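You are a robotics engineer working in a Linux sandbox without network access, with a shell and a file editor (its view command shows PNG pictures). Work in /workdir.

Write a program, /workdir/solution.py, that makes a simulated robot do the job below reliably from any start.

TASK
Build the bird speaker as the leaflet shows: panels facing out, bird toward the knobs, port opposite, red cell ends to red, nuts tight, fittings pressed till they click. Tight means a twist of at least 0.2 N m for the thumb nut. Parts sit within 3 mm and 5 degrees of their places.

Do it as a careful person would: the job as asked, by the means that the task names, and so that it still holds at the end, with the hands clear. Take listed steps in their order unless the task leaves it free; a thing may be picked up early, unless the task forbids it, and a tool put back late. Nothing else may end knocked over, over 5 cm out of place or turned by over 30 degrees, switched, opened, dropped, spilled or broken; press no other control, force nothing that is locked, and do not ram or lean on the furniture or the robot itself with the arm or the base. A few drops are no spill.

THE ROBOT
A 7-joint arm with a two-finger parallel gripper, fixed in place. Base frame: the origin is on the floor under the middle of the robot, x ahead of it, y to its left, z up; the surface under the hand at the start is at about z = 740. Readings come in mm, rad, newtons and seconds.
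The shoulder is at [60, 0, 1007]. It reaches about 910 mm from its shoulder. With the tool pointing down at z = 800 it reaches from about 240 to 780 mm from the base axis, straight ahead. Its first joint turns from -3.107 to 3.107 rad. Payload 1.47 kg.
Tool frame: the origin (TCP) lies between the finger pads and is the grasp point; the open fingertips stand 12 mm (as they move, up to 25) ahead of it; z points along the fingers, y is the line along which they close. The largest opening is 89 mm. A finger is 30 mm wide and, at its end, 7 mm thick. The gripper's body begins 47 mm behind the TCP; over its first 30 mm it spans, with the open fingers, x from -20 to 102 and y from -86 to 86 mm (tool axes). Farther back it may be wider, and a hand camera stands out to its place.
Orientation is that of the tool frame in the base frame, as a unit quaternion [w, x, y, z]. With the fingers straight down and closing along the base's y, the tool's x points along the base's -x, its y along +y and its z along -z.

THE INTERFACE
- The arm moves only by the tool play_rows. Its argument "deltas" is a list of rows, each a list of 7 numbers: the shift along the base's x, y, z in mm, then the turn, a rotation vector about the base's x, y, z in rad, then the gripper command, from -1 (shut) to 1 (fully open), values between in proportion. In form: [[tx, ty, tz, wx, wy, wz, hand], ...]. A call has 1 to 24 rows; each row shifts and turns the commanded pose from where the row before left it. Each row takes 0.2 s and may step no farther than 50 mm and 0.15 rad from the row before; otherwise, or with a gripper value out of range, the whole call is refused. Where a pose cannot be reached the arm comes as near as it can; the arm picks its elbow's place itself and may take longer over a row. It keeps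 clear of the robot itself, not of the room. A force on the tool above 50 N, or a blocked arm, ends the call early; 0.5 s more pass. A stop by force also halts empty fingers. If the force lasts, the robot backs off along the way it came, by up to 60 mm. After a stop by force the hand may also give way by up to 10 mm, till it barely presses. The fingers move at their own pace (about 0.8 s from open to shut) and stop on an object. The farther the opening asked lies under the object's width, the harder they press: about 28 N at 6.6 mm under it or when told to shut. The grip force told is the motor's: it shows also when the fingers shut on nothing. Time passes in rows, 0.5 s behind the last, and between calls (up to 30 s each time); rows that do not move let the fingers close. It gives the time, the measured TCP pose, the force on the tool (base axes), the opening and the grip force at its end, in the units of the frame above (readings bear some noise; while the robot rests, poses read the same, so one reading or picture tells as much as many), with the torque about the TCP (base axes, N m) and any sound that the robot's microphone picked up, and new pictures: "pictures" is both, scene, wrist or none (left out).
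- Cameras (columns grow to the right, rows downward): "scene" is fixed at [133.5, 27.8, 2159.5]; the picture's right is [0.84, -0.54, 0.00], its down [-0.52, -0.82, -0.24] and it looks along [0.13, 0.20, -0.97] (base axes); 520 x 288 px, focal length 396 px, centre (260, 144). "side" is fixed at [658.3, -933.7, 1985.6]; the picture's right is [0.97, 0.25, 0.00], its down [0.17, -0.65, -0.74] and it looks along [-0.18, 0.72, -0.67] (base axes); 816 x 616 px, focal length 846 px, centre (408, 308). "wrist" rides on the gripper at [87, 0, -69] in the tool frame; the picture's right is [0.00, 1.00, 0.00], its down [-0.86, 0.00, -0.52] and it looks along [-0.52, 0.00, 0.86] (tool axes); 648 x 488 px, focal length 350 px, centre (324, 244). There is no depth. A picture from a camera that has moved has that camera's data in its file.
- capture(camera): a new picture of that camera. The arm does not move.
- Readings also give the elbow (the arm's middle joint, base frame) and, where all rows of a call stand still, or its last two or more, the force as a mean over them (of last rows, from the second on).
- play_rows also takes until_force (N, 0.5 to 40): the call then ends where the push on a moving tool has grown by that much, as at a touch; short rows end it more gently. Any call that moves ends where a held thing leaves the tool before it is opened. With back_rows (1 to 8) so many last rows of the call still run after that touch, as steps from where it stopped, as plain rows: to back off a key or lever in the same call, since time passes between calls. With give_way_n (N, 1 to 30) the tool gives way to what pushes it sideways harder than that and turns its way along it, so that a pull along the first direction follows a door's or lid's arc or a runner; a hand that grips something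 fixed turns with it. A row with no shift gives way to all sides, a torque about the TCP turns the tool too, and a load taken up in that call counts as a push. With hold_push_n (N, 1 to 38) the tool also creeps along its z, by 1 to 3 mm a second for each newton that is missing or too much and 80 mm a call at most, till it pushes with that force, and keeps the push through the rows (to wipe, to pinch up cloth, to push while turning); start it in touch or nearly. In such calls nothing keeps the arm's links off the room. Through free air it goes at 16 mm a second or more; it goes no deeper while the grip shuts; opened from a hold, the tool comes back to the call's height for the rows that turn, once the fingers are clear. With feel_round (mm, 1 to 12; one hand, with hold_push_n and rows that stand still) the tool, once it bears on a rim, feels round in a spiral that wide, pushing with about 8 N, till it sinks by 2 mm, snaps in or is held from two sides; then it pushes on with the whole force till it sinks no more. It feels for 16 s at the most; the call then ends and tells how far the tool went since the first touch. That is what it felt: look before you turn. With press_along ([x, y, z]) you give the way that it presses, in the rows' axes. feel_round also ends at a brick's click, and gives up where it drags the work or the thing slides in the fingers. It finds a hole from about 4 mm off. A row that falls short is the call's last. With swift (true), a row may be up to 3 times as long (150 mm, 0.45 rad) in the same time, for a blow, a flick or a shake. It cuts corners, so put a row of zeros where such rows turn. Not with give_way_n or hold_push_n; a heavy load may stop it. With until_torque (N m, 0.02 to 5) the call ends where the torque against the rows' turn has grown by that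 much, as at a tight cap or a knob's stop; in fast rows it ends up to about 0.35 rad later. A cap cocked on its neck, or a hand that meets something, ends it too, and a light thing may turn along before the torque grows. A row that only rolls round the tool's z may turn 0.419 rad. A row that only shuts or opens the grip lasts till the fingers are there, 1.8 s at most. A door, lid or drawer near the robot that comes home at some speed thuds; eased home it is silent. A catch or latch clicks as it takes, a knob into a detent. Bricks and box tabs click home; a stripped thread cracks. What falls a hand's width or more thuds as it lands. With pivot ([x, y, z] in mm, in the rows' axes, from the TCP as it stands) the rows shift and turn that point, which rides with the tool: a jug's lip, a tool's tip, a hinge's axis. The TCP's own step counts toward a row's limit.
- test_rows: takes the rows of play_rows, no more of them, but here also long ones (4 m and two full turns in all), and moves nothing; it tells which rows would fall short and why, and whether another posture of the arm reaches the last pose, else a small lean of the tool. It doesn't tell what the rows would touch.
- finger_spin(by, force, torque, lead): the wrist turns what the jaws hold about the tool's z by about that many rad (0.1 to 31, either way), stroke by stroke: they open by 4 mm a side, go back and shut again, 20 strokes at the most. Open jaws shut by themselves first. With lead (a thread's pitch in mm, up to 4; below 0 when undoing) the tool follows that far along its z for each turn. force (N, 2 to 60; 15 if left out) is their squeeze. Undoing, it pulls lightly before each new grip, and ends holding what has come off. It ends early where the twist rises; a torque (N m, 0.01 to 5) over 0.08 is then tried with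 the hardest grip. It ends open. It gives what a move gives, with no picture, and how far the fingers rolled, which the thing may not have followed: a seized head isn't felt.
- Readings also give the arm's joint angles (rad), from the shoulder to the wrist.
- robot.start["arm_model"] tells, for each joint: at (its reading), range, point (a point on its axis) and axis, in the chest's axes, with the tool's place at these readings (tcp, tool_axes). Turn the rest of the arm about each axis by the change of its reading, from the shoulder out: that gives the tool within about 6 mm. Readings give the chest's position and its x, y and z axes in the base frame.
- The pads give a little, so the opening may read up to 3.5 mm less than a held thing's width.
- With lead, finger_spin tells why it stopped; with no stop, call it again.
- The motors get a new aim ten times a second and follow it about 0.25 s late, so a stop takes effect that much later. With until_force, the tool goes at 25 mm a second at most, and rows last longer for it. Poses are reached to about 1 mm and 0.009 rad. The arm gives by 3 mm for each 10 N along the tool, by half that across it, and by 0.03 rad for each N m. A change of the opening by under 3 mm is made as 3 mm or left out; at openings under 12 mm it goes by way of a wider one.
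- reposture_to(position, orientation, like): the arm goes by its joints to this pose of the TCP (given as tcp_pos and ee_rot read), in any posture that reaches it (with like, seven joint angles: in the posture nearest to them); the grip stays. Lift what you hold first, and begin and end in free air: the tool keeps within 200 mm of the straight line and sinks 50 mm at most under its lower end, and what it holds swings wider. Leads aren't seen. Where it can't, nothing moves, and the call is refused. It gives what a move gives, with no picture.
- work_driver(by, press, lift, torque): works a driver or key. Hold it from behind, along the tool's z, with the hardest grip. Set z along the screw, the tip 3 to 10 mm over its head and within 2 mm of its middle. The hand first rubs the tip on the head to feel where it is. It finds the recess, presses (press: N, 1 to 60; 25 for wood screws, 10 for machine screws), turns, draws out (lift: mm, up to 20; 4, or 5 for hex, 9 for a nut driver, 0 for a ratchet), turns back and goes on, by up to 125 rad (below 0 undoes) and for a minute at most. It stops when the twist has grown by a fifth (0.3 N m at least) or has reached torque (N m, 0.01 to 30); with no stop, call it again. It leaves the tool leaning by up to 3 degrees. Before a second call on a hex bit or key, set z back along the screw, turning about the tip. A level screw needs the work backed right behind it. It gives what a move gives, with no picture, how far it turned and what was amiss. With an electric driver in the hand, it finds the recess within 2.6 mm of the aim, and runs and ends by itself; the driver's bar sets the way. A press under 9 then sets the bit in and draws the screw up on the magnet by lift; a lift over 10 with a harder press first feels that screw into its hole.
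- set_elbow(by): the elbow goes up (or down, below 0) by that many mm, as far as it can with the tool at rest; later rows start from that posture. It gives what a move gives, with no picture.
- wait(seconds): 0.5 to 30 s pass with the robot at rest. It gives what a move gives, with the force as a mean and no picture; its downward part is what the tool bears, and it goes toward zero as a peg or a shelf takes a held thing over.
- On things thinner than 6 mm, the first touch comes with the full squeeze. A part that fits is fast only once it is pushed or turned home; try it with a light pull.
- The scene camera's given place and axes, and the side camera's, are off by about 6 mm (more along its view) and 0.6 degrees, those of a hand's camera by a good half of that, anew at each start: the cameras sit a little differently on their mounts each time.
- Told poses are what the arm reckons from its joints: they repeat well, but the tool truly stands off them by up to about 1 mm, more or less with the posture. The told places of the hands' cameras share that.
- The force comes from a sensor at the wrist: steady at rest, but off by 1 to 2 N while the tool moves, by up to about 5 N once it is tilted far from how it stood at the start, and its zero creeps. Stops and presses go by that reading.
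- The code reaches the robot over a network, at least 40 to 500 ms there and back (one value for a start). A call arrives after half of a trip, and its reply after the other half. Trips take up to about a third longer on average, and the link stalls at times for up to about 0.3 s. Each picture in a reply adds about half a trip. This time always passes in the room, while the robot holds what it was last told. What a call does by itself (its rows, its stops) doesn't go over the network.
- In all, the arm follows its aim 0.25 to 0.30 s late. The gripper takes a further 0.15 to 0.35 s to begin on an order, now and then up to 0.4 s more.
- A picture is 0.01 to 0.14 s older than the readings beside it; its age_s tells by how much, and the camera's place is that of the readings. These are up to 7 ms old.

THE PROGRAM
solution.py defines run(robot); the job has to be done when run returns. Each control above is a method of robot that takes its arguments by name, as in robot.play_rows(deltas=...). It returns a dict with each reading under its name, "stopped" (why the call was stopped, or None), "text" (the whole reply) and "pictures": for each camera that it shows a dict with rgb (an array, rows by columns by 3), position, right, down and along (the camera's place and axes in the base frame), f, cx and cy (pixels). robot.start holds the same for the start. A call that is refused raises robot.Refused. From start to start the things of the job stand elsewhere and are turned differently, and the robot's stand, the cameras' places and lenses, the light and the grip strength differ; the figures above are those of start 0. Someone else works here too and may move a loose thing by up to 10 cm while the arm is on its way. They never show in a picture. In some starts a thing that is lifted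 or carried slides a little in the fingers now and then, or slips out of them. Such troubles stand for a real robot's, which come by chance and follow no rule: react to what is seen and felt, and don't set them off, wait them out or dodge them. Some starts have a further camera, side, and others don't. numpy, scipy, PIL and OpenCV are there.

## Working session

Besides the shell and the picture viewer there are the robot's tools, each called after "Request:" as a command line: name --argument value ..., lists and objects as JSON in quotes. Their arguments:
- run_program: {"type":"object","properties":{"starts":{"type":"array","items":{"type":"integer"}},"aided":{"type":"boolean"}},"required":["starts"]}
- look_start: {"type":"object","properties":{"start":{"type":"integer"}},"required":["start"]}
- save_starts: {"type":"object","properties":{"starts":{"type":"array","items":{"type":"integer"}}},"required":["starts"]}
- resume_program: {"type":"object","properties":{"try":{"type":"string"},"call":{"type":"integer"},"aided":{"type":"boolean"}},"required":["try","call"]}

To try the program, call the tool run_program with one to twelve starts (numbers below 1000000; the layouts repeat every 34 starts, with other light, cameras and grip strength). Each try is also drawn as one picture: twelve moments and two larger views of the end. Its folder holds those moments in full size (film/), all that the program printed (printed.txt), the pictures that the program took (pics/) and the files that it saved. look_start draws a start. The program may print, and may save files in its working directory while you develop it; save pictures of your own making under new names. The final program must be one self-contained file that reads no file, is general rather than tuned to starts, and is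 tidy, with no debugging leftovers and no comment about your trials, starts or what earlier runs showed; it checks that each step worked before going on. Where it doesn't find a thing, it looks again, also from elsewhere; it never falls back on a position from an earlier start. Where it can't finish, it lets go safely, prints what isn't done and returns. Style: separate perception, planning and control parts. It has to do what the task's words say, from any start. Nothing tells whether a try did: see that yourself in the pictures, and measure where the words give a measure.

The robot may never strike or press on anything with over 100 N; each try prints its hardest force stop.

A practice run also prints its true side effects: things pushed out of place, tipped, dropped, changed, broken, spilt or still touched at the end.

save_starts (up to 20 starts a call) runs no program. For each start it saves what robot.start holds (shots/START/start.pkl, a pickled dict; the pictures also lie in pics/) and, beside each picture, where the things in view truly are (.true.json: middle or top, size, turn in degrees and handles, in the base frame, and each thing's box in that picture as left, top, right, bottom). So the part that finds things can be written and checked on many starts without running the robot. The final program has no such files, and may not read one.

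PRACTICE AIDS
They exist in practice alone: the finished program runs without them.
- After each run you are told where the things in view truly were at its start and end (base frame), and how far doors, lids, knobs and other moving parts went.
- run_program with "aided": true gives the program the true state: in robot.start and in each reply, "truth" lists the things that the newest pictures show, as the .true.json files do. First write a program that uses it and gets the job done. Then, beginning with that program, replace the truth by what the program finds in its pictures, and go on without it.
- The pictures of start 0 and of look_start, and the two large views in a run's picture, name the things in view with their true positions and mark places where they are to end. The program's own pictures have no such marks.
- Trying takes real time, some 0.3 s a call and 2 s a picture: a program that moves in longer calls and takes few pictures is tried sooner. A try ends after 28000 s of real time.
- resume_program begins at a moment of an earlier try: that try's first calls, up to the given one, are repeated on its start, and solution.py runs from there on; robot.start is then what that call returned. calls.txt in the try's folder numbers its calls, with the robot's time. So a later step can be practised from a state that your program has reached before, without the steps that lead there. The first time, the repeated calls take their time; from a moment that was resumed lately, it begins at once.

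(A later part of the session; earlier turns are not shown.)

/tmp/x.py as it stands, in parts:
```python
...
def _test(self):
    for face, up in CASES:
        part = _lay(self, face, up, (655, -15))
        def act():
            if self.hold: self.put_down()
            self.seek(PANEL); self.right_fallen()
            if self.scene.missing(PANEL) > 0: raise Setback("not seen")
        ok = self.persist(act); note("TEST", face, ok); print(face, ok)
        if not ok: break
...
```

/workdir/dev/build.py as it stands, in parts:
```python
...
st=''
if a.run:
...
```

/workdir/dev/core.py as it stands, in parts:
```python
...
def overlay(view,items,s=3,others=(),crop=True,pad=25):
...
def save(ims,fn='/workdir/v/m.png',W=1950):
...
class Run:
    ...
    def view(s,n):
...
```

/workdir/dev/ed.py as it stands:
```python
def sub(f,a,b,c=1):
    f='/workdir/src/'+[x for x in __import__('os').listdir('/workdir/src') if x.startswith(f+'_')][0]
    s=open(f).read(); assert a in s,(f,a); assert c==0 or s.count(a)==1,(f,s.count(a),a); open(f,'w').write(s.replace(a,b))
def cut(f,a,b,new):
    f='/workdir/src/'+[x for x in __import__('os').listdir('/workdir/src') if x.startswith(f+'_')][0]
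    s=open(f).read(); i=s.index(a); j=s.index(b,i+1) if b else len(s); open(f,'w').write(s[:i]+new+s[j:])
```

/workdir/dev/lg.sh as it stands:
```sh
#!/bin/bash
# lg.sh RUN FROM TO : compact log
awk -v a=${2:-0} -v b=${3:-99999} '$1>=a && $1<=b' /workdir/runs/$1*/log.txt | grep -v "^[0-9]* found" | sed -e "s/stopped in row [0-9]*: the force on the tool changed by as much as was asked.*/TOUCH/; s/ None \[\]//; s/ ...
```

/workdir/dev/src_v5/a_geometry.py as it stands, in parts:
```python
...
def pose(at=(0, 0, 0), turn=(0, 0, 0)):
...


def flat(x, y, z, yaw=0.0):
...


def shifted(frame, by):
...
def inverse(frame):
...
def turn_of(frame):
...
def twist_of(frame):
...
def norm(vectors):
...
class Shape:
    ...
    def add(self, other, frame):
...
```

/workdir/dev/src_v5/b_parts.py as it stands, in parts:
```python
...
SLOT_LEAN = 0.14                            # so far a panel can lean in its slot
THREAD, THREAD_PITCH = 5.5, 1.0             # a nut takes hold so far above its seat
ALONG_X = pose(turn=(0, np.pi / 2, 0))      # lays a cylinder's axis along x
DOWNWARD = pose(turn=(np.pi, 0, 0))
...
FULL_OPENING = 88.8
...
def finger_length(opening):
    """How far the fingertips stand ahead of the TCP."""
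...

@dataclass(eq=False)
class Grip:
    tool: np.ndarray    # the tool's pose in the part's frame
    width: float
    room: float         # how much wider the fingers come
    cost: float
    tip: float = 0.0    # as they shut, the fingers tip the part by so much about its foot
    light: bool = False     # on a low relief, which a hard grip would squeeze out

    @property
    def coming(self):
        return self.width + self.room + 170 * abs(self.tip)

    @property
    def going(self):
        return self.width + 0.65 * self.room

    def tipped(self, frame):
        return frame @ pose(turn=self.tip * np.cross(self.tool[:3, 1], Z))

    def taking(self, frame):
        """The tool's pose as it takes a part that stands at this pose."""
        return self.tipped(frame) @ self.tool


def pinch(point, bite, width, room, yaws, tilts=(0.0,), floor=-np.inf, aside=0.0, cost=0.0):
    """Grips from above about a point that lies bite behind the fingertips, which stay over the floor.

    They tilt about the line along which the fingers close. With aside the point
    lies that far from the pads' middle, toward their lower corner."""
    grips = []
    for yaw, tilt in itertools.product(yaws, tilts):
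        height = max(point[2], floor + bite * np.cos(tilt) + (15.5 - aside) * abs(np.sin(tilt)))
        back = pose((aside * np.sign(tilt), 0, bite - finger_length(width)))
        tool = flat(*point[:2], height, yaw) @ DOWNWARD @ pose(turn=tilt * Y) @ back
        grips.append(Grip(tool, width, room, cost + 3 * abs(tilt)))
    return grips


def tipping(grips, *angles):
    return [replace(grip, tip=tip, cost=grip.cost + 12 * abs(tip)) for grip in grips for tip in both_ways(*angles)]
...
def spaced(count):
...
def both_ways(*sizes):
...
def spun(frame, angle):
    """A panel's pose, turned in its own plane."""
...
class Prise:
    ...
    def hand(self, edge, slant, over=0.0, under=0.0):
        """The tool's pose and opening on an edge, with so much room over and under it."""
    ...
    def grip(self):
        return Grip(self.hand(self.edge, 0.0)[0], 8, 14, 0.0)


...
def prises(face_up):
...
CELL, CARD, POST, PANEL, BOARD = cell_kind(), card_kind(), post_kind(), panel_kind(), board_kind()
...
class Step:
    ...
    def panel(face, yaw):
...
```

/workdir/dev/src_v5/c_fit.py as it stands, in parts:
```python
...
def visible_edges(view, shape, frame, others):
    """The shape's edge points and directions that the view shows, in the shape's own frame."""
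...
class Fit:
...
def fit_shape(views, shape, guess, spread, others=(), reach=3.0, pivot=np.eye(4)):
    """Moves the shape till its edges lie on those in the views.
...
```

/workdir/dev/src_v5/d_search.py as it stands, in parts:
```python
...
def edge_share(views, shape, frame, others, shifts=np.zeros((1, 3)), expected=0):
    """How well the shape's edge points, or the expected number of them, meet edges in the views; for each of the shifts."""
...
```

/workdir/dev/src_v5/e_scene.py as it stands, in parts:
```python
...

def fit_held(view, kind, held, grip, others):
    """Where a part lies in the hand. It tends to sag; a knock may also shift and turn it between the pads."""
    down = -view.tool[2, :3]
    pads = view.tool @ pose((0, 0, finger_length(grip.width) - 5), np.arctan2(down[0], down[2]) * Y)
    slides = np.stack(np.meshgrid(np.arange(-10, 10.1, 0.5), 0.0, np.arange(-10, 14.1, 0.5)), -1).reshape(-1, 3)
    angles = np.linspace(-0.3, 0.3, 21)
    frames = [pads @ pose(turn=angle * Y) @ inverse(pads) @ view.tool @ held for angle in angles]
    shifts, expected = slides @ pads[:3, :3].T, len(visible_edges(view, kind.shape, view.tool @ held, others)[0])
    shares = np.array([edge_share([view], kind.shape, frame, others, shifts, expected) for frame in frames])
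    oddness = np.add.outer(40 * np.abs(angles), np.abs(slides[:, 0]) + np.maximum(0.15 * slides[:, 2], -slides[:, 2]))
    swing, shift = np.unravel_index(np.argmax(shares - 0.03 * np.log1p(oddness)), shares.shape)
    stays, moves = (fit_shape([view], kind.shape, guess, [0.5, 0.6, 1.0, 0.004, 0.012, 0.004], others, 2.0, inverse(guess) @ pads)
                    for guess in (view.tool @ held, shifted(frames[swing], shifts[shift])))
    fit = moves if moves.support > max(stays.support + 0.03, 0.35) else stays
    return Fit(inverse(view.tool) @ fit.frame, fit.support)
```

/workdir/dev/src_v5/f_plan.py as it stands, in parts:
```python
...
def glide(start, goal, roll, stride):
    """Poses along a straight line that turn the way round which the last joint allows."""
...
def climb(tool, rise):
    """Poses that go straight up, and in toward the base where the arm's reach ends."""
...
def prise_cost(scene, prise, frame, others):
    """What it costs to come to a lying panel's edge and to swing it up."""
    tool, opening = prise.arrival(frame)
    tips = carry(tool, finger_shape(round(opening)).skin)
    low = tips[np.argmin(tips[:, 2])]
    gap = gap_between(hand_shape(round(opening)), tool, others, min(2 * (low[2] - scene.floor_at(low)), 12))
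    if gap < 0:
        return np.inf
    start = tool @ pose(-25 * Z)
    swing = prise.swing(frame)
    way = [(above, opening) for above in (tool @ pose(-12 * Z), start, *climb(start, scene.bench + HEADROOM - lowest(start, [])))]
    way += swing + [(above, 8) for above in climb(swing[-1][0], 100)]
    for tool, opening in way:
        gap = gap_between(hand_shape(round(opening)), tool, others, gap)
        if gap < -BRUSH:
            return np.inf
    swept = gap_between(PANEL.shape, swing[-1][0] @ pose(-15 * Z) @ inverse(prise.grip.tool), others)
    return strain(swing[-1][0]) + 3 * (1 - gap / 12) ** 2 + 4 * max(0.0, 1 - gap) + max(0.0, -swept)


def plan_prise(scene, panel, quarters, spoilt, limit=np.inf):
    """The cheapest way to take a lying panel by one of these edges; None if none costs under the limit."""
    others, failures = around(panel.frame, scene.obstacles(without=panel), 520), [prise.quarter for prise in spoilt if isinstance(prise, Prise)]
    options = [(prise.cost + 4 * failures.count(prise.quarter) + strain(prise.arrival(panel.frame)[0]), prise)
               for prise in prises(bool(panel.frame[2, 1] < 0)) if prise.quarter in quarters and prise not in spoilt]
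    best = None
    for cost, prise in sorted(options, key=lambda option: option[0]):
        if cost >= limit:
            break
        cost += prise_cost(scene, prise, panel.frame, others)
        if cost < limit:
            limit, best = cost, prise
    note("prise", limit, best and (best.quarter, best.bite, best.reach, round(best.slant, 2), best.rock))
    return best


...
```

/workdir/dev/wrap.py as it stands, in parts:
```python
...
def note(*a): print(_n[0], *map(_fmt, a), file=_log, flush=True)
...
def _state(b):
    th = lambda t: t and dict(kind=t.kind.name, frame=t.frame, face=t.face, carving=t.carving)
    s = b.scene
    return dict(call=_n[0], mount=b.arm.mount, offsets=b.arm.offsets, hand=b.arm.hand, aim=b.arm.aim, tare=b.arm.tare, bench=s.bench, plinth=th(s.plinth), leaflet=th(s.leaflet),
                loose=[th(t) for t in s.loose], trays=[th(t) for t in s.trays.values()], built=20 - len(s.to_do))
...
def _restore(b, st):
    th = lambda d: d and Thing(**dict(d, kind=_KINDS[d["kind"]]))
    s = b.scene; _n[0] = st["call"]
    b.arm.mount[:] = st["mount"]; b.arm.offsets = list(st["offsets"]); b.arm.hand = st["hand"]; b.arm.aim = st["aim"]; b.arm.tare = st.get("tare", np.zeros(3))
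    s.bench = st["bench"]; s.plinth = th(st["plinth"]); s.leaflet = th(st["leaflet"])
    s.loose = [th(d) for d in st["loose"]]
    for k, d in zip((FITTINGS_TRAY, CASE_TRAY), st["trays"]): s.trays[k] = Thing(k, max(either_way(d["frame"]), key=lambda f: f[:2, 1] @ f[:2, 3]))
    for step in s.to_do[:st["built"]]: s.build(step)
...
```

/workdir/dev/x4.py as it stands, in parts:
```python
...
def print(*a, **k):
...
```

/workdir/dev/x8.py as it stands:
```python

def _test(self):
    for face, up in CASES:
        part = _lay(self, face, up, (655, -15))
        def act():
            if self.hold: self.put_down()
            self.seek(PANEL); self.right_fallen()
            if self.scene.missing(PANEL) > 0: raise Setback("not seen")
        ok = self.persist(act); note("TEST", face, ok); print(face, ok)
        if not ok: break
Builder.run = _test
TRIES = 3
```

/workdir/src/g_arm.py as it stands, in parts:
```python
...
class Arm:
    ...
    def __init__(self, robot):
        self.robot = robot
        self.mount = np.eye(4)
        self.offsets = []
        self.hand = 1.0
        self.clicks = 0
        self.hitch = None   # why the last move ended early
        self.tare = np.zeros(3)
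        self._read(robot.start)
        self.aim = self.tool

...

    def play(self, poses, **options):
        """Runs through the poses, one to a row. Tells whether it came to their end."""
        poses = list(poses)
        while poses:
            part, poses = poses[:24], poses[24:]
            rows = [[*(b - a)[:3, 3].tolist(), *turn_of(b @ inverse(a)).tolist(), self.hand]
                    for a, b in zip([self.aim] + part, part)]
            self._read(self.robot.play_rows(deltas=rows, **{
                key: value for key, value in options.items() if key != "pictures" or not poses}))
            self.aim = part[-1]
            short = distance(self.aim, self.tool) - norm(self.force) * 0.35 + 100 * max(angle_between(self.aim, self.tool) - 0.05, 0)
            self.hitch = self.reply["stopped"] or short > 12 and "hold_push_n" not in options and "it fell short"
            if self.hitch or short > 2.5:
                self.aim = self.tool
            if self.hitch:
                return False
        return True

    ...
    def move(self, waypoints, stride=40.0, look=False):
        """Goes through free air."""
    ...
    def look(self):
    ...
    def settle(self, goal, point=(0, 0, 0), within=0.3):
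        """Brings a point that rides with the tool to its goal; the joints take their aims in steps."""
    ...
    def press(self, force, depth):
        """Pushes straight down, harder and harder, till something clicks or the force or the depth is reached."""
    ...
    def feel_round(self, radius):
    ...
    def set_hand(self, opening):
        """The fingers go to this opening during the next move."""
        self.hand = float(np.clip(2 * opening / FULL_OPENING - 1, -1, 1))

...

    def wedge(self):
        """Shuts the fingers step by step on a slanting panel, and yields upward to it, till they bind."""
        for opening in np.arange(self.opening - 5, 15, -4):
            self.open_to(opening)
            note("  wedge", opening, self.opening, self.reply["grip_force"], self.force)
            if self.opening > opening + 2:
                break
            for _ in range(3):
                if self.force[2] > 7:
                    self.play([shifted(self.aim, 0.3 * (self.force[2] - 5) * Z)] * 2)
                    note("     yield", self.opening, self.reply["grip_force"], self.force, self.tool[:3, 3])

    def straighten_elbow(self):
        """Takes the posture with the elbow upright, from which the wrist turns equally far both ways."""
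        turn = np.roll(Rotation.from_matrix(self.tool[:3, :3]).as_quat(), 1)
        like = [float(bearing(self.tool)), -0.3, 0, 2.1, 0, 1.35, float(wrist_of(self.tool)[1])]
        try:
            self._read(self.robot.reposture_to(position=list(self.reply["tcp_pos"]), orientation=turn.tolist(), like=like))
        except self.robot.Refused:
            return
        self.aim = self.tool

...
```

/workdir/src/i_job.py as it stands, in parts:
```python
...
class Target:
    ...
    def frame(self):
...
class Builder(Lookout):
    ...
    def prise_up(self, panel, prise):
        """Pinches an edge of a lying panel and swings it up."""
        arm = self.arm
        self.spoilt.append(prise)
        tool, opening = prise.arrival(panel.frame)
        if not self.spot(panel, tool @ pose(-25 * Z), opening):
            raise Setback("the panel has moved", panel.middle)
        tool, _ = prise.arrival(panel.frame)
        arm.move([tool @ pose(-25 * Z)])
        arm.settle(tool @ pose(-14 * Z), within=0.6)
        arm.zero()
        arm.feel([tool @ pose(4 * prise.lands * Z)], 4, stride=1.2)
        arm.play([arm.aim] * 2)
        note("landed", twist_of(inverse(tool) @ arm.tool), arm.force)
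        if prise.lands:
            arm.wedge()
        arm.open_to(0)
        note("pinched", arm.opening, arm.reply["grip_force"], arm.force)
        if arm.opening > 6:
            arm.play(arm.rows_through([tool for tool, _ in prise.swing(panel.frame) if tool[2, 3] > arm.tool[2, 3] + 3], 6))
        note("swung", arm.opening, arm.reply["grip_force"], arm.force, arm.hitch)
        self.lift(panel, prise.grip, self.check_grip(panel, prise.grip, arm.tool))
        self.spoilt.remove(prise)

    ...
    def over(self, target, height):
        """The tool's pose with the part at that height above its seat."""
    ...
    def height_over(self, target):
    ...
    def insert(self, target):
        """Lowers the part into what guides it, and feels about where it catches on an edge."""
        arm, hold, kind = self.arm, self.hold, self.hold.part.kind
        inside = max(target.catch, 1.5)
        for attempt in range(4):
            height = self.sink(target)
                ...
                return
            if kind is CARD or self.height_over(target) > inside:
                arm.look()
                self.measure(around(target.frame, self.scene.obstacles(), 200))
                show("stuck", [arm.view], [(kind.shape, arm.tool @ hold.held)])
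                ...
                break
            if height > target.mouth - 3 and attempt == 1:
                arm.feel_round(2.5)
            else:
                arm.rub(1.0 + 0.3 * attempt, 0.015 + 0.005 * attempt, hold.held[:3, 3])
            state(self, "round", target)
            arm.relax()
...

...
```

```bash
cd /workdir/dev; cat > /tmp/e.py <<'EOF'
from ed import *
cut('e','def fit_held(',None,'''def fit_held(view, kind, held, grip, others):
    """Where a part lies in the hand. It tends to sag; a knock may also shift and turn it between the pads."""
    down = -view.tool[2, :3]
    pads = view.tool @ pose((0, 0, finger_length(grip.width) - 5), np.arctan2(down[0], down[2]) * Y)
    guess, expected = view.tool @ held, len(visible_edges(view, kind.shape, view.tool @ held, others)[0])

    def swung(axis, angles):
        return [pads @ pose(turn=angle * axis) @ inverse(pads) @ guess for angle in angles]

    if grip.skew:
        shifts = np.outer(np.arange(-4, 4.1, 1.0), pads[:3, 0])
        guess = max(swung(X, np.arange(-grip.skew, grip.skew, 0.005)),
                    key=lambda frame: edge_share([view], kind.shape, frame, others, shifts, expected).max())
    slides = np.stack(np.meshgrid(np.arange(-10, 10.1, 0.5), 0.0, np.arange(-10, 14.1, 0.5)), -1).reshape(-1, 3)
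    angles = np.linspace(-0.3, 0.3, 21)
    frames, shifts = swung(Y, angles), slides @ pads[:3, :3].T
    shares = np.array([edge_share([view], kind.shape, frame, others, shifts, expected) for frame in frames])
    oddness = np.add.outer(40 * np.abs(angles), np.abs(slides[:, 0]) + np.maximum(0.15 * slides[:, 2], -slides[:, 2]))
    swing, shift = np.unravel_index(np.argmax(shares - 0.03 * np.log1p(oddness)), shares.shape)
    spread = [0.5, 0.6, 1.0, 0.004 + 0.1 * grip.skew, 0.012, 0.004]
    stays, moves = (fit_shape([view], kind.shape, start, spread, others, 2.0, inverse(start) @ pads)
                    for start in (guess, shifted(frames[swing], shifts[shift])))
    fit = moves if moves.support > max(stays.support + 0.03, 0.35) else stays
    return Fit(inverse(view.tool) @ fit.frame, fit.support)
''')
sub('b','''    light: bool = False     # on a low relief, which a hard grip would squeeze out
''','''    light: bool = False     # on a low relief, which a hard grip would squeeze out
    skew: float = 0.0   # so far the part may hang out of line with the fingers
''')
sub('b','Grip(self.hand(self.edge, 0.0)[0], 8, 14, 0.0)','Grip(self.hand(self.edge, 0.0)[0], 8, 14, 0.0, skew=0.25)')
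EOF
PYTHONPATH=. python3 /tmp/e.py; cat > /tmp/t.py <<'EOF'
exec(open('/workdir/dev/core.py').read())
R=Run('035_start0'); R.mount=Run('021_start0').mount
ims=[]
for calls in ((283,284,288,291),(354,355,362,365,371)):
  best=None
  for yaw in (0,np.pi):
    for up in (True,):
      pr=[p for p in prises(True) if p.quarter==0 and p.bite==7 and p.reach==14 and abs(p.yaw-yaw)<.1 and abs(p.edge[0,3])<1][0]
      g=pr.grip; held=inverse(g.tool)
      for n in calls:
        v=R.view(n); t=time.time(); f=fit_held(v,PANEL,held,g,[]); held=f.frame
        print(n,yaw,round(f.support,2),twist_of(f.frame@g.tool)*[1,1,1,57,57,57],round(time.time()-t,1))
        if yaw==0 and n in (283,354,371): ims.append(overlay(v,[(PANEL.shape,v.tool@held)],1.5))
save(ims,W=1400)
EOF
python3 /tmp/t.py
```

```text
283 0 0.61 [-0.46  -1.112  0.026 -3.223 -0.373  0.04 ] 0.3
284 0 0.54 [-0.394 -1.134 -0.32  -3.1   -0.366  0.03 ] 0.3
288 0 0.52 [-0.339 -1.383 -0.349 -3.987 -0.529  0.009] 0.3
291 0 0.7 [-0.381 -0.225 -0.394 -0.828 -0.715  0.07 ] 0.3
283 3.141592653589793 0.6 [-0.412 -1.186  0.021 -3.44  -0.394  0.023] 0.3
284 3.141592653589793 0.51 [-0.305 -1.358 -0.309 -3.83  -0.415  0.023] 0.3
288 3.141592653589793 0.58 [-0.287 -0.042 -0.411 -1.9   -0.56   0.138] 0.3
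291 3.141592653589793 0.7 [-0.353 -0.192 -0.406 -0.754 -0.727  0.115] 0.3
354 0 0.54 [-0.883 -2.348  2.202 -6.988  0.095  0.06 ] 0.3
355 0 0.53 [-0.862 -2.087  2.458 -6.651  0.1    0.071] 0.3
362 0 0.59 [-0.945 -1.931  2.191 -6.084  0.119  0.075] 0.3
365 0 0.61 [-0.925 -1.337  2.104 -4.338 -0.366  0.139] 0.3
371 0 0.76 [-0.51   0.041  1.078  0.243 -1.628  0.254] 0.3
354 3.141592653589793 0.56 [-0.881 -2.349  2.198 -6.994  0.098  0.058] 0.3
355 3.141592653589793 0.56 [-0.859 -2.071  2.454 -6.65   0.099  0.055] 0.3
362 3.141592653589793 0.62 [-0.944 -1.918  2.19  -6.107  0.118  0.035] 0.3
365 3.141592653589793 0.64 [-0.908 -1.419  2.1   -4.65  -0.369  0.025] 0.3
371 3.141592653589793 0.77 [-0.494  0.114  1.071  0.218 -1.635  0.139] 0.3
```

```bash
cd /workdir/dev; cat > /tmp/e.py <<'EOF'
from ed import *
cut('b','@dataclass(eq=False)\nclass Prise:','@dataclass(eq=False)\nclass Fall:','''@dataclass(eq=False)
class Prise:
    """A grip on an edge of a lying panel. The fingers come at a slant, one under the edge and one
    on the face; as they raise the edge, the panel swings into line with them. Where there is no room
    for that, they come steeply, and the hand leans over as it draws the upper fingertip toward the edge."""
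    edge: np.ndarray    # in the panel's frame: on the edge's lower corner, y off the upper face, z outward
    quarter: int        # the quarter turns from the panel's top to this edge
    yaw: float          # 0 or a half turn of the hand
    bite: float         # how far the lower finger reaches past the corner
    reach: float        # how far from the edge the upper fingertip lands
    rock: float         # the upper finger rocks a panel on its relief by so much, which raises the edge
    cost: float

    def slant(self, reach):
        return np.arccos(self.bite / np.hypot(reach, 8)) - np.arctan2(8, reach)

    @property
    def steep(self):
        return self.reach > PINCH_REACH

    def hand(self, edge, slant, over=0.0, under=0.0):
        """The tool's pose and opening on an edge, with so much room over and under it."""
        opening = self.bite * np.tan(slant) + 8 / np.cos(slant) + over + under
        centre = pose((0, under - opening / 2, self.bite - finger_length(opening)), self.yaw * Z)
        return edge @ pose(turn=-slant * X) @ DOWNWARD @ centre, opening

    def raised(self, frame, angle):
        """The edge's pose with the panel swung up by the angle."""
        rocked = frame @ self.edge @ pose((0, -4, -65), -self.rock * X) @ pose((0, 4, 65))
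        return rocked @ pose(-95 * Z, -angle * X) @ pose((95 - 3 * angle) * Z)

    def arrival(self, frame):
        return self.hand(self.raised(frame, 0), self.slant(self.reach), over=0.0 if self.steep else 4.0, under=4.0)

    def lean(self, frame):
        reaches = np.linspace(self.reach, PINCH_REACH, int(max(self.reach - PINCH_REACH, 0) / 4) + 1) if self.steep else []
        return [self.hand(self.raised(frame, 0.002 * (self.reach - reach)), self.slant(reach)) for reach in reaches]

    def swing(self, frame):
        reach = min(self.reach, PINCH_REACH)
        slant, start = self.slant(reach), 0.002 * (self.reach - reach)
        return [self.hand(self.raised(frame, start + angle), slant - angle) for angle in slant * np.linspace(0.2, 1, 5)]

    @property
    def grip(self):
        return Grip(self.hand(self.edge, 0.0)[0], 8, 14, 0.0, skew=0.25)


@functools.cache
def prises(face_up):
    bites = [(bite, reach, 0.0) for bite in (9, 7, 5, 3.5, 2) for reach in (bite, 10, 14, 30, 45, 62)]
    bites = [entry for entry in bites if entry[1] <= PINCH_REACH] if face_up else bites + [(7, 78, 0.1), (5, 78, 0.1)]
    return [Prise(spun(flat(0, 0, 0, np.pi * face_up), quarter * np.pi / 2) @ pose((aside, -4, 94.2 + 1.15 * (quarter % 2))),
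                  quarter, yaw, bite, reach, rock, 0.2 * (9 - bite) ** 1.7 + 0.03 * abs(aside) + 0.02 * reach + 15 * rock)
            for quarter, yaw, aside, (bite, reach, rock) in itertools.product(range(4), spaced(2), both_ways(15, 30), bites)]


''')
sub('b','''THREAD, THREAD_PITCH =''','''PINCH_REACH = 14.0                          # a fingertip so near a panel's edge pinches it without sliding off
THREAD, THREAD_PITCH =''')
sub('f','way += swing + ','way += prise.lean(frame)[::3] + swing + ')
sub('f','round(best.slant, 2), ','')
cut('g','    def wedge(self):','    def straighten_elbow','''    def draw_along(self, stages, force):
        """Goes through poses, each with its opening, and yields up or down so as to bear on the work with the force."""
        rise = self.aim[2, 3] - stages[0][0][2, 3]
        for tool, opening in stages:
            rise += np.clip(0.25 * (self.force[2] - force), -1.2, 3)
            self.set_hand(opening)
            self.play([shifted(tool, rise * Z)] * 3)
            note("  draw", opening, self.opening, self.reply["grip_force"], self.force, rise)

''')
sub('i','4 * prise.lands * Z','4 * prise.steep * Z')
sub('i','''        if prise.lands:
            arm.wedge()
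''','''        if prise.steep:
            arm.draw_along(prise.lean(panel.frame), 8)
''')
sub('i','''            if kind is CARD or self.height_over(target) > inside:
                arm.look()
''','''            held = hold.held
            if kind is CARD or self.height_over(target) > inside:
                arm.look()
''')
sub('i','''            if height > target.mouth - 3 and attempt == 1:
''','''            if height > target.mouth - 3 and norm((arm.tool @ (held - hold.held))[:2, 3]) > 1.2:
                arm.move(climb(arm.aim, 5))
                arm.settle(self.over(target, target.mouth + 1.5), hold.held[:3, 3])
            elif height > target.mouth - 3 and attempt == 1:
                arm.feel_round(2.5)
            else:
''')
sub('i','''                arm.feel_round(2.5)
            else:
                arm.feel_round(2.5)
''','''                arm.feel_round(2.5)
''')
EOF
PYTHONPATH=. python3 /tmp/e.py; cd ..; sed -n '/def insert/,/def press_home/p' src/i_job.py; (cat dev/x5.py dev/x8.py; echo "CASES=[('port',False),('bird',False)]") > /tmp/x.py; python3 dev/build.py --run 021_start0 --step 7 --extra /tmp/x.py
```

```text
    def insert(self, target):
        """Lowers the part into what guides it, and feels about where it catches on an edge."""
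        arm, hold, kind = self.arm, self.hold, self.hold.part.kind
        inside = max(target.catch, 1.5)
        for attempt in range(4):
            height = self.sink(target)
            if kind.snug or inside < height < target.mouth - 15:
                arm.press(kind.snug or 10, height)
                state(self, "press", target)
                arm.relax()
            if self.fast:
                return
            held = hold.held
            if kind is CARD or self.height_over(target) > inside:
                arm.look()
                self.measure(around(target.frame, self.scene.obstacles(), 200))
                show("stuck", [arm.view], [(kind.shape, arm.tool @ hold.held)])
                state(self, "measured", target)
            height = self.height_over(target)
            if height < inside:
                return
            if attempt == 3 or kind is PANEL and height > target.mouth - 15 > 0 and hold.tries < AIMS:
                break
            if height > target.mouth - 3 and norm((arm.tool @ (held - hold.held))[:2, 3]) > 1.2:
                arm.move(climb(arm.aim, 5))
                arm.settle(self.over(target, target.mouth + 1.5), hold.held[:3, 3])
            elif height > target.mouth - 3 and attempt == 1:
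                arm.feel_round(2.5)
            else:
                arm.rub(1.0 + 0.3 * attempt, 0.015 + 0.005 * attempt, hold.held[:3, 3])
            state(self, "round", target)
            arm.relax()
        raise Setback(f"the {kind.name} does not go in")

    def press_home(self, target):
resume at call 221
```

Request:
resume_program --try "021_start0" --call 221 --aided true

```text
start 0: the program ran to its end; ended at 727 s after 94 calls; force stops 0; side effects: none; picture: runs/036_start0/film.png
truly, at the start (base frame, mm): speaker plinth middle [351.0, 387.0, 809.0], turned 163.0 degrees; corner post middle [12.0, 581.0, 796.0], turned -45.0 degrees; corner post middle [91.0, 584.0, 796.0], turned -154.0 degrees; corner post middle [152.0, 522.0, 796.0], turned 104.0 degrees; corner post middle [140.0, 454.0, 796.0], turned -45.0 degrees; bird panel middle [104.0, 631.0, 793.0], turned -45.0 degrees; port panel middle [193.0, 550.0, 793.0], turned -45.0 degrees; rosette panel middle [167.0, 695.0, 793.0], turned -45.0 degrees; rosette panel middle [252.0, 610.0, 793.0], turned -45.0 degrees; top board middle [599.0, 236.0, 761.0], turned -52.0 degrees; small loudspeaker middle [700.0, 169.0, 764.0], turned -52.0 degrees; brass grille middle [643.0, 122.0, 752.0], turned -52.0 degrees; amplifier card middle [484.0, 200.0, 771.0], turned -52.0 degrees; battery cell middle [548.0, 144.0, 755.0], turned -52.0 degrees; wooden knob middle [594.0, 75.0, 754.0], turned -52.0 degrees; battery cell middle [521.0, 123.0, 755.0], turned -52.0 degrees
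truly, at the end (base frame, mm): speaker plinth middle [351.0, 387.0, 809.0], turned 163.0 degrees; corner post middle [414.0, 402.0, 809.0], turned 164.0 degrees; corner post middle [382.0, 295.0, 809.0], turned 73.0 degrees; corner post middle [274.0, 327.0, 809.0], turned -17.0 degrees; corner post middle [306.0, 434.0, 809.0], turned -107.0 degrees; bird panel middle [103.0, 630.0, 793.0], turned -45.0 degrees; port panel middle [671.0, -7.0, 746.0], turned -92.0 degrees; rosette panel middle [167.0, 694.0, 793.0], turned -45.0 degrees; rosette panel middle [252.0, 610.0, 793.0], turned -45.0 degrees; top board middle [599.0, 236.0, 761.0], turned -52.0 degrees; small loudspeaker middle [700.0, 169.0, 764.0], turned -52.0 degrees; brass grille middle [643.0, 122.0, 752.0], turned -52.0 degrees; amplifier card middle [354.0, 400.0, 791.0], turned 164.0 degrees; battery cell middle [336.0, 335.0, 776.0], turned 164.0 degrees; wooden knob middle [593.0, 75.0, 754.0], turned -52.0 degrees; battery cell middle [344.0, 365.0, 777.0], turned 163.0 degrees
Setback: a call or a reckoning failed (row 1 steps farther than a row can; nothing moved).
Setback: the panel is not where it was seen.
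Setback: a call or a reckoning failed (row 1 steps farther than a row can; nothing moved).
port False
built 7
```

```bash
cd /workdir; W=150 dev/lg.sh 036 250 | grep -v "spot\|panel [0-9]" | head -60; grep -E "^(25[6-9]|26[0-9]|27[0-9]) " runs/036_start0/replies.txt | grep -o "^[0-9]* \|('port pane[^)]*)" | tr '\n' ' ' | sed "s/('port pane',//g"
```

```text
252 fallen panel [0.74 0.49 0.74 0.49] 0.01 bird
252 LIES port [662.01 -14.39 749.23] [-0.01 -0.01 1. ] [-1. 0.02 -0.01]
252 prise 5.27 (0 7 78 0.1)
257 landed [-0.2 -1.3 1.9 | 10 0 1] [-0.2 -0.5 3.7]
258 draw 78.10 78.80 0.10 [-0.4 -0.3 1.5] -6.61
259 draw 74.10 72.70 13.40 [-3.3 1. 9.7] -7.81
260 draw 70.11 70.70 2.80 [-0.8 -0.3 3.4] -7.38
261 draw 66.11 67.70 1.50 [-1.3 -0.1 3.1] -8.53
262 draw 62.12 62.50 0.50 [-1. -0.3 1.7] -9.73
263 draw 58.13 59.60 3.30 [ 1.1 -1. 10.9] -10.93
264 draw 54.14 54.00 15.30 [-1.6 -1.6 19.1] -10.21
265 draw 50.15 46.10 0.40 [-1. -0. 2.5] -7.43
266 draw 46.16 46.80 1.60 [ 0.2 -1. 6.3] -8.63
267 draw 42.18 42.50 0.90 [-1. -0.4 3. ] -9.06
268 draw 38.20 38.30 1.10 [-0.8 -0.1 7.4] -10.26
269 draw 34.22 35.30 1.40 [ 1.9 -0.5 3.6] -10.41
270 draw 30.25 30.80 0.70 [ 0.6 -0.8 1. ] -11.51
271 draw 26.29 25.90 0.10 [-0.8 -1. 3.2] -12.71
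272 draw 22.34 22.90 0.10 [-2.6 -0.9 5.9] -13.91
273 draw 18.41 17.60 0.00 [-2.6 -1.2 5.7] -14.43
274 Traceback (most recent call last): File "solution.py" line 2607 in persist action(*details) ~~~~~~^^^^^^^^^^ File "solution.py" line 2774 in act s
274 SETBACK a call or a reckoning failed (row 1 steps farther than a row can; nothing moved) None
283 plinth 0.70 [0.8 -0.8 -0.0 | -0 0 4]
283 prise 8.00 None
283 prise 4.56 (3 7 78 0.1)
284 SETBACK the panel is not where it was seen [709.03 -15.19 749.17]
288 fallen panel [0.78 0.59 0.78 0.59] 0.00 bird
293 fallen panel [0.78 0.5 0.78 0.5 ] 0.00 bird
293 prise 8.00 None
293 prise 5.44 (1 7 78 0.1)
298 landed [1.0 -0.3 0.8 | 3 -0 1] [-0.1 0.5 0.8]
299 draw 78.10 78.80 1.80 [-0.6 0.1 4.2] -3.48
300 draw 74.10 74.00 0.10 [-0.2 -0.7 1.8] -4.43
301 draw 70.11 71.30 3.40 [-1.3 1.6 7.4] -5.63
302 draw 66.11 66.10 9.30 [ 0.3 2.6 11.3] -5.78
303 draw 62.12 65.20 0.10 [0.4 0.1 0.4] -4.96
304 draw 58.13 58.30 2.40 [-0.5 0.6 5.6] -6.16
305 draw 54.14 54.70 0.20 [-0.5 -0.1 1.3] -6.76
306 draw 50.15 51.70 0.00 [ 0.3 -0.6 1.3] -7.96
307 draw 46.16 47.20 1.60 [1. 0.8 5.2] -9.16
308 draw 42.18 41.90 0.00 [ 0. -1.1 1.8] -9.86
309 draw 38.20 38.30 0.30 [-0.7 -0.9 3. ] -11.06
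310 draw 34.22 35.30 1.90 [-0.4 0.7 6.9] -12.26
311 draw 30.25 28.80 2.80 [-0.4 -0.3 5. ] -12.53
312 draw 26.29 25.90 0.30 [ 0.7 -0.7 1.3] -13.28
313 draw 22.34 22.00 0.00 [ 0.3 -1.3 4. ] -14.48
314 draw 18.41 18.00 0.10 [ 0.3 -2.6 4.1] -15.48
315 Traceback (most recent call last): File "solution.py" line 2607 in persist action(*details) ~~~~~~^^^^^^^^^^ File "solution.py" line 2774 in act s
315 SETBACK a call or a reckoning failed (row 1 steps farther than a row can; nothing moved) None
315 TEST port False
256   662.0, -12.0, 749.0, -91.0, 81) 257   662.0, -12.0, 749.0, -91.0, 81) 258   665.0, -13.0, 749.0, -91.0, 81) 259   665.0, -13.0, 749.0, -91.0, 81) 260   668.0, -13.0, 749.0, -91.0, 81) 261   666.0, -13.0, 746.0, -91.0, 88) 262   670.0, -14.0, 746.0, -91.0, 90) 263   670.0, -14.0, 746.0, -91.0, 90) 264   666.0, -13.0, 746.0, -91.0, 89) 265   668.0, -13.0, 746.0, -91.0, 90) 266   668.0, -13.0, 746.0, -91.0, 90) 267   667.0, -13.0, 746.0, -91.0, 90) 268   668.0, -13.0, 746.0, -91.0, 90) 269   667.0, -13.0, 746.0, -91.0, 90) 270   671.0, -13.0, 748.0, -91.0, 96) 271   671.0, -13.0, 747.0, -91.0, 93) 272   671.0, -13.0, 746.0, -91.0, 90) 273   671.0, -13.0, 746.0, -92.0, 90) 275   671.0, -13.0, 746.0, -92.0, 91) 276   671.0, -13.0, 746.0, -92.0, 91) 277   671.0, -13.0, 746.0, -92.0, 91) 278   671.0, -13.0, 746.0, -92.0, 90) 279   671.0, -13.0, 746.0, -92.0, 90) 
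```

```bash
cd /workdir/dev; cat > /tmp/e.py <<'EOF'
from ed import *
cut('g','    def draw_along(self','    def straighten_elbow','''    def draw_along(self, stages, force):
        """Goes through poses in one go, each with its opening, and shuts. It bears on the work with the force, less and less."""
        (first, widest), (last, _) = stages[0], stages[-1]
        sunk = first[2, 3] + finger_length(self.opening) - finger_length(widest) - self.tool[2, 3] - 0.3 * self.force[2]
        poses = [shifted(tool, -(sunk + 0.3 * force * (0.3 + 0.7 * opening / widest)) * Z) for tool, opening in stages]
        self.play(poses[:1] * 2)
        note("  preload", sunk, self.force)
        rows = [(tool, opening) for (start, _), (goal, opening) in zip(stages, stages[1:]) for tool in glide(start, goal, self.roll, 10)]
        openings = [opening if opening > 28 else 0 for _, opening in rows]
        self.play([poses[0]] + [shifted(tool, -(sunk + 0.3 * force * (0.3 + 0.7 * opening / widest)) * Z) for tool, opening in rows], openings=openings + [0])
        note("  drawn", self.opening, self.reply["grip_force"], self.force, self.hitch)

''')
sub('g','''    def play(self, poses, **options):
        """Runs through the poses, one to a row. Tells whether it came to their end."""
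        poses = list(poses)
        while poses:
            part, poses = poses[:24], poses[24:]
            rows = [[*(b - a)[:3, 3].tolist(), *turn_of(b @ inverse(a)).tolist(), self.hand]
                    for a, b in zip([self.aim] + part, part)]
''','''    def play(self, poses, openings=(), **options):
        """Runs through the poses, one to a row, the first ones with these openings. Tells whether it came to their end."""
        poses, openings = list(poses), iter(openings)
        while poses:
            part, poses, rows = poses[:24], poses[24:], []
            for a, b in zip([self.aim] + part, part):
                self.set_hand(next(openings, self.asked))
                rows.append([*(b - a)[:3, 3].tolist(), *turn_of(b @ inverse(a)).tolist(), 2 * self.asked / FULL_OPENING - 1])
''')
sub('g','self.hand = 1.0','self.asked = FULL_OPENING')
sub('g','self.hand = float(np.clip(2 * opening / FULL_OPENING - 1, -1, 1))','self.asked = float(np.clip(opening, 0, FULL_OPENING))')
sub('i','prise.lean(panel.frame), 8)','prise.lean(panel.frame), 15)')
s=open('wrap.py').read()
s=s.replace('hand=b.arm.hand','hand=2*b.arm.asked/FULL_OPENING-1').replace('b.arm.hand = st["hand"]','b.arm.asked = (st["hand"]+1)/2*FULL_OPENING')
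open('wrap.py','w').write(s)
EOF
PYTHONPATH=. python3 /tmp/e.py; cd ..; grep -n "\.hand\b" src/[g-i]*.py dev/x[458].py; (cat dev/x5.py dev/x8.py; echo "CASES=[('port',False),('bird',False)]") > /tmp/x.py; python3 dev/build.py --run 021_start0 --step 7 --extra /tmp/x.py
```

```text
resume at call 221
```

Request:
resume_program --try "021_start0" --call 221 --aided true

```text
start 0: the program ran to its end; ended at 789 s after 110 calls; force stops 0; side effects: none; picture: runs/037_start0/film.png
truly, at the start (base frame, mm): speaker plinth middle [351.0, 387.0, 809.0], turned 163.0 degrees; corner post middle [12.0, 581.0, 796.0], turned -45.0 degrees; corner post middle [91.0, 584.0, 796.0], turned -154.0 degrees; corner post middle [152.0, 522.0, 796.0], turned 104.0 degrees; corner post middle [140.0, 454.0, 796.0], turned -45.0 degrees; bird panel middle [104.0, 631.0, 793.0], turned -45.0 degrees; port panel middle [193.0, 550.0, 793.0], turned -45.0 degrees; rosette panel middle [167.0, 695.0, 793.0], turned -45.0 degrees; rosette panel middle [252.0, 610.0, 793.0], turned -45.0 degrees; top board middle [599.0, 236.0, 761.0], turned -52.0 degrees; small loudspeaker middle [700.0, 169.0, 764.0], turned -52.0 degrees; brass grille middle [643.0, 122.0, 752.0], turned -52.0 degrees; amplifier card middle [484.0, 200.0, 771.0], turned -52.0 degrees; battery cell middle [548.0, 144.0, 755.0], turned -52.0 degrees; wooden knob middle [594.0, 75.0, 754.0], turned -52.0 degrees; battery cell middle [521.0, 123.0, 755.0], turned -52.0 degrees
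truly, at the end (base frame, mm): speaker plinth middle [351.0, 387.0, 809.0], turned 163.0 degrees; corner post middle [414.0, 402.0, 809.0], turned 164.0 degrees; corner post middle [382.0, 295.0, 809.0], turned 73.0 degrees; corner post middle [274.0, 327.0, 809.0], turned -17.0 degrees; corner post middle [306.0, 434.0, 809.0], turned -107.0 degrees; bird panel middle [110.0, 640.0, 793.0], turned 135.0 degrees; port panel middle [195.0, 554.0, 793.0], turned 135.0 degrees; rosette panel middle [167.0, 695.0, 793.0], turned -45.0 degrees; rosette panel middle [252.0, 610.0, 793.0], turned -45.0 degrees; top board middle [599.0, 236.0, 761.0], turned -52.0 degrees; small loudspeaker middle [700.0, 169.0, 764.0], turned -52.0 degrees; brass grille middle [643.0, 122.0, 752.0], turned -52.0 degrees; amplifier card middle [354.0, 400.0, 791.0], turned 164.0 degrees; battery cell middle [336.0, 335.0, 776.0], turned 164.0 degrees; wooden knob middle [593.0, 75.0, 754.0], turned -52.0 degrees; battery cell middle [344.0, 365.0, 777.0], turned 163.0 degrees
port True
bird True
built 7
```

```bash
cd /workdir; W=130 dev/lg.sh 037 250 | grep -v "spot\|panel [0-9]\|case tray" | head -70
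```

```text
253 fallen panel [0.77 0.59 0.77 0.59] 0.01 bird
253 LIES port [660.47 -14.49 752.48] [ 0.15 -0.01 0.99] [-0.99 0.03 0.15]
253 prise 1.80 (0 7 30 0.0)
258 landed [-0.4 -1.8 1.2 | 1 0 3] [ 0.3 -0.2 0.8]
259 preload 1.00 [0.3 0. 5.3]
260 drawn 13.10 27.80 [ 1.2 -1. 1.6] False
261 pinched 13.10 27.90 [ 0.8 -0.9 2.3]
262 swung 8.50 27.60 [ 0.2 -0.4 -0.9] False
262 grip 8.50 27.60 [ 0.2 -0.4 -0.9] [-0.0 0.0 0.0 | -0 -0 -0]
265 held 0.73 [0.2 1.3 0.5 | 63 -0 1]
266 held 0.60 [-0.6 1.3 1.2 | 63 -4 2]
269 aimed [-0.2 0.2 9.8 | 2 5 1] [-0.2 0.1 0.1] c0 w7.9
270 down [-0.1 0.0 -0.3 | 0 5 -1] [ 0. -0.9 3.3] c0 w7.9
272 press [0.1 0.1 -0.3 | -1 4 -1] [-0.6 -0.9 7.2] c0 w8.5
276 TEST port True
277 plan 1.06 0.00 0.00 0.00
284 grip 7.90 28.00 [ 0.6 -0.1 0.1] [-0.2 -0.4 0.1 | 1 5 1]
296 fallen panel [0.72 0.52 0.72 0.52] 0.00 bird
301 fallen panel [0.7 0.45 0.7 0.45] 0.01 bird
301 LIES bird [659.21 -15.96 748.28] [-0. -0.01 1. ] [-1. 0.04 -0. ]
301 prise 5.63 (0 7 78 0.1)
306 landed [-0.1 -1.0 1.5 | 10 -1 -3] [-0.3 0.7 4. ]
307 preload 0.09 [-0.8 0.4 2.9]
308 drawn 15.10 23.70 [ 0.8 -1.3 2.9] False
309 pinched 15.10 23.70 [ 0.7 -1.4 3. ]
310 swung 7.90 28.10 [-0.1 -1.3 -0.6] False
310 grip 7.90 28.10 [-0.1 -1.3 -0.6] [-0.0 0.0 0.0 | 0 -0 -0]
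313 held 0.70 [-2.0 0.3 -6.4 | 8 32 2]
314 held 0.60 [-1.9 0.3 -6.4 | 9 32 3]
317 aimed [0.1 -0.3 8.8 | -1 1 -2] [0. 0.4 0.2] c0 w7.9
318 down [0.4 -0.1 2.0 | -1 1 -2] [0. 0.4 1.3] c0 w7.9 row 7: the force on the tool changed by as much a
319 held 0.73 [0.2 0.2 -6.2 | 7 6 3]
319 measured [-0.2 0.1 1.8 | 0 26 -1] [-0.2 0.4 1. ] c0 w7.9
320 round [0.2 0.1 1.4 | -0 22 -4] [ 0. -0. 3.2] c0 w7.9
321 down [0.1 -0.1 1.4 | -1 24 -4] [-0.3 0.3 1.5] c0 w7.9 row 3: the force on the tool changed by as much a
326 press [0.1 -0.4 1.2 | -2 21 -4] [ 0.7 -2.3 8. ] c0 w7.9
331 TEST bird True
```

```bash
cd /workdir/dev; cat > /tmp/e.py <<'EOF'
from ed import *
cut('g','    def draw_along(self','    def straighten_elbow','''    def draw_along(self, stages, force):
        """Goes in one go through poses, each with its opening, and shuts. The fingertip that
        touches the work at the outset bears on it with the force, which eases as the fingers close."""
        first, widest = stages[0]
        sunk = first[2, 3] + finger_length(self.opening) - finger_length(widest) - self.tool[2, 3] - 0.3 * self.force[2]
        rows = [(shifted(tool, -(sunk + force * (0.09 + 0.21 * opening / widest)) * Z), opening)
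                for (start, _), (goal, opening) in zip(stages[:1] + stages, stages) for tool in glide(start, goal, self.roll, 10)]
        self.play([rows[0][0]] * 2)
        note("  preload", sunk, self.force)
        self.play([tool for tool, _ in rows], [opening * (opening > 28) for _, opening in rows[1:]] + [0])
        note("  drawn", self.opening, self.reply["grip_force"], self.force, self.hitch)

''')
EOF
PYTHONPATH=. python3 /tmp/e.py; cd ..; (cat dev/x5.py dev/x8.py; echo "CASES=[('rosette',False),('port',False),('rosette',True)]") | sed 's/(655, -15)/(640, -25)/' > /tmp/x.py; python3 dev/build.py --run 021_start0 --step 7 --extra /tmp/x.py
```

```text
resume at call 221
```

Request:
resume_program --try "021_start0" --call 221

```text
start 0: the program ran to its end; ended at 788 s after 78 calls; force stops 0; side effects: none; picture: runs/038_start0/film.png
truly, at the start (base frame, mm): speaker plinth middle [351.0, 387.0, 809.0], turned 163.0 degrees; corner post middle [12.0, 581.0, 796.0], turned -45.0 degrees; corner post middle [91.0, 584.0, 796.0], turned -154.0 degrees; corner post middle [152.0, 522.0, 796.0], turned 104.0 degrees; corner post middle [140.0, 454.0, 796.0], turned -45.0 degrees; bird panel middle [104.0, 631.0, 793.0], turned -45.0 degrees; port panel middle [193.0, 550.0, 793.0], turned -45.0 degrees; rosette panel middle [167.0, 695.0, 793.0], turned -45.0 degrees; rosette panel middle [252.0, 610.0, 793.0], turned -45.0 degrees; top board middle [599.0, 236.0, 761.0], turned -52.0 degrees; small loudspeaker middle [700.0, 169.0, 764.0], turned -52.0 degrees; brass grille middle [643.0, 122.0, 752.0], turned -52.0 degrees; amplifier card middle [484.0, 200.0, 771.0], turned -52.0 degrees; battery cell middle [548.0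, 144.0, 755.0], turned -52.0 degrees; wooden knob middle [594.0, 75.0, 754.0], turned -52.0 degrees; battery cell middle [521.0, 123.0, 755.0], turned -52.0 degrees
truly, at the end (base frame, mm): speaker plinth middle [351.0, 387.0, 809.0], turned 163.0 degrees; corner post middle [414.0, 402.0, 809.0], turned 164.0 degrees; corner post middle [382.0, 295.0, 809.0], turned 73.0 degrees; corner post middle [274.0, 327.0, 809.0], turned -17.0 degrees; corner post middle [306.0, 434.0, 809.0], turned -107.0 degrees; bird panel middle [103.0, 630.0, 793.0], turned -45.0 degrees; port panel middle [193.0, 550.0, 793.0], turned -45.0 degrees; rosette panel middle [167.0, 694.0, 793.0], turned -45.0 degrees; rosette panel middle [662.0, -34.0, 746.0], turned -93.0 degrees; top board middle [599.0, 236.0, 761.0], turned -52.0 degrees; small loudspeaker middle [700.0, 169.0, 764.0], turned -52.0 degrees; brass grille middle [643.0, 122.0, 752.0], turned -52.0 degrees; amplifier card middle [354.0, 400.0, 791.0], turned 164.0 degrees; battery cell middle [336.0, 335.0, 776.0], turned 164.0 degrees; wooden knob middle [593.0, 75.0, 754.0], turned -52.0 degrees; battery cell middle [344.0, 365.0, 777.0], turned 163.0 degrees
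Setback: the fingers missed the panel.
Setback: the fingers missed the panel.
Setback: the fingers missed the panel.
rosette False
built 7
```

```bash
cd /workdir; W=130 dev/lg.sh 038 | grep -v "spot\|panel [0-9]\|case tray\|carving\|held" | head -70
```

```text
227 plan 0.93 0.00 0.00 0.00
235 grip 7.90 27.90 [-0.1 0. 0.1] [0.2 0.3 -0.1 | -1 -5 1]
247 fallen panel [0.74 0.53 0.74 0.53] 0.00 bird
252 fallen panel [0.7 0.46 0.7 0.46] 0.01 bird
252 LIES rosette [643.56 -25.68 747.41] [ 0. -0.02 1. ] [-1. 0.03 0. ]
252 prise 6.12 (0 5 78 0.1)
258 landed [-0.4 -1.0 1.6 | 5 -1 2] [ 0. -0.3 2.8]
259 preload 0.63 [-0.7 0.1 2.4]
260 drawn 0.00 22.70 [ 0.4 -1.1 -0.2] False
261 pinched 0.00 23.00 [ 0.5 -1.1 -0.2]
261 swung 0.00 23.00 [ 0.5 -1.1 -0.2] False
261 grip 0.00 23.00 [ 0.5 -1.1 -0.2] [0.0 0.0 0.0 | 0 0 0]
262 SETBACK the fingers missed the panel [690.75 -26.77 747.27]
266 fallen panel [0.77 0.59 0.77 0.59] 0.00 bird
271 fallen panel [0.74 0.51 0.74 0.51] 0.00 bird
271 prise 8.00 None
271 prise 5.41 (3 7 78 0.1)
276 landed [0.5 -0.2 1.9 | -7 4 -4] [-1.3 0.2 3.4]
277 preload 0.93 [0.1 0.4 3. ]
278 drawn 0.00 21.50 [-0.5 0.9 0.1] False
279 pinched 0.00 21.90 [-0.6 0.7 0.2]
279 swung 0.00 21.90 [-0.6 0.7 0.2] False
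279 grip 0.00 21.90 [-0.6 0.7 0.2] [0.0 0.0 0.0 | -0 -0 -0]
280 SETBACK the fingers missed the panel [709.63 -28.36 747. ]
284 fallen panel [0.75 0.6 0.75 0.6 ] 0.00 bird
290 fallen panel [0.75 0.52 0.75 0.52] 0.00 bird
290 prise 8.00 None
290 prise 6.51 (1 5 78 0.1)
295 landed [-0.2 -0.4 1.4 | -1 -1 3] [0.6 0.8 1.3]
296 preload 1.05 [-0.2 0.3 3.7]
297 drawn 0.00 21.80 [ 0.4 -1.3 -0.6] False
298 pinched 0.00 22.30 [ 0.4 -1. -0.7]
298 swung 0.00 22.30 [ 0.4 -1. -0.7] False
298 grip 0.00 22.30 [ 0.4 -1. -0.7] [0.0 -0.0 0.0 | 0 -0 -0]
299 SETBACK the fingers missed the panel [708.91 -43.84 747.72]
299 TEST rosette False
```

```bash
cd /workdir/dev; cat > /tmp/e.py <<'EOF'
from ed import *
cut('g','    def draw_along(self','    def straighten_elbow','''    def draw_along(self, stages, force):
        """Goes in one go through poses, each with its opening, and shuts. The fingertip that
        touches the work at the outset bears on it with the force, which eases as the fingers close."""
        self.press(force, 7)
        first, widest = stages[0]
        sunk = first[2, 3] + finger_length(self.opening) - finger_length(widest) - self.aim[2, 3]
        rows = [(shifted(tool, (0.15 * force * (1 - opening / widest) - sunk) * Z), opening)
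                for (start, _), (goal, opening) in zip(stages[:1] + stages, stages) for tool in glide(start, goal, self.roll, 10)]
        note("  preload", sunk, self.force)
        self.play([tool for tool, _ in rows], [opening * (opening > 28) for _, opening in rows[1:]] + [0])
        note("  drawn", self.opening, self.reply["grip_force"], self.force, self.hitch)

''')
sub('b','[(7, 78, 0.1), (5, 78, 0.1)]','[(7, 84, 0.14), (5, 84, 0.14)]')
sub('i','prise.lean(panel.frame), 15)','prise.lean(panel.frame), 13)')
EOF
PYTHONPATH=. python3 /tmp/e.py; cd ..; (cat dev/x5.py dev/x8.py; echo "CASES=[('rosette',False),('port',False),('bird',False),('rosette',True)]") | sed 's/(655, -15)/(640, -25)/' > /tmp/x.py; python3 dev/build.py --run 021_start0 --step 7 --extra /tmp/x.py
```

```text
resume at call 221
```

Request:
resume_program --try "021_start0" --call 221 --aided true

```text
start 0: the program ran to its end; ended at 1177 s after 224 calls; force stops 0; side effects: spk bird is still touched; picture: runs/039_start0/film.png
truly, at the start (base frame, mm): speaker plinth middle [351.0, 387.0, 809.0], turned 163.0 degrees; corner post middle [12.0, 581.0, 796.0], turned -45.0 degrees; corner post middle [91.0, 584.0, 796.0], turned -154.0 degrees; corner post middle [152.0, 522.0, 796.0], turned 104.0 degrees; corner post middle [140.0, 454.0, 796.0], turned -45.0 degrees; bird panel middle [104.0, 631.0, 793.0], turned -45.0 degrees; port panel middle [193.0, 550.0, 793.0], turned -45.0 degrees; rosette panel middle [167.0, 695.0, 793.0], turned -45.0 degrees; rosette panel middle [252.0, 610.0, 793.0], turned -45.0 degrees; top board middle [599.0, 236.0, 761.0], turned -52.0 degrees; small loudspeaker middle [700.0, 169.0, 764.0], turned -52.0 degrees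; brass grille middle [643.0, 122.0, 752.0], turned -52.0 degrees; amplifier card middle [484.0, 200.0, 771.0], turned -52.0 degrees; battery cell middle [548.0, 144.0, 755.0], turned -52.0 degrees; wooden knob middle [594.0, 75.0, 754.0], turned -52.0 degrees; battery cell middle [521.0, 123.0, 755.0], turned -52.0 degrees
truly, at the end (base frame, mm): speaker plinth middle [351.0, 387.0, 809.0], turned 163.0 degrees; corner post middle [414.0, 402.0, 809.0], turned 164.0 degrees; corner post middle [382.0, 295.0, 809.0], turned 73.0 degrees; corner post middle [274.0, 327.0, 809.0], turned -17.0 degrees; corner post middle [306.0, 434.0, 809.0], turned -107.0 degrees; bird panel middle [633.0, -29.0, 775.0], turned -96.0 degrees; port panel middle [195.0, 553.0, 793.0], turned 135.0 degrees; rosette panel middle [167.0, 694.0, 793.0], turned -45.0 degrees; rosette panel middle [252.0, 610.0, 793.0], turned -45.0 degrees; top board middle [599.0, 237.0, 761.0], turned -52.0 degrees; small loudspeaker middle [700.0, 169.0, 764.0], turned -52.0 degrees; brass grille middle [643.0, 122.0, 752.0], turned -52.0 degrees; amplifier card middle [354.0, 400.0, 791.0], turned 164.0 degrees; battery cell middle [336.0, 335.0, 776.0], turned 164.0 degrees; wooden knob middle [593.0, 75.0, 754.0], turned -52.0 degrees; battery cell middle [344.0, 365.0, 777.0], turned 163.0 degrees
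rosette True
port True
Setback: the fingers missed the panel.
Setback: the fingers missed the panel.
Setback: the fingers missed the panel.
bird False
built 7
```

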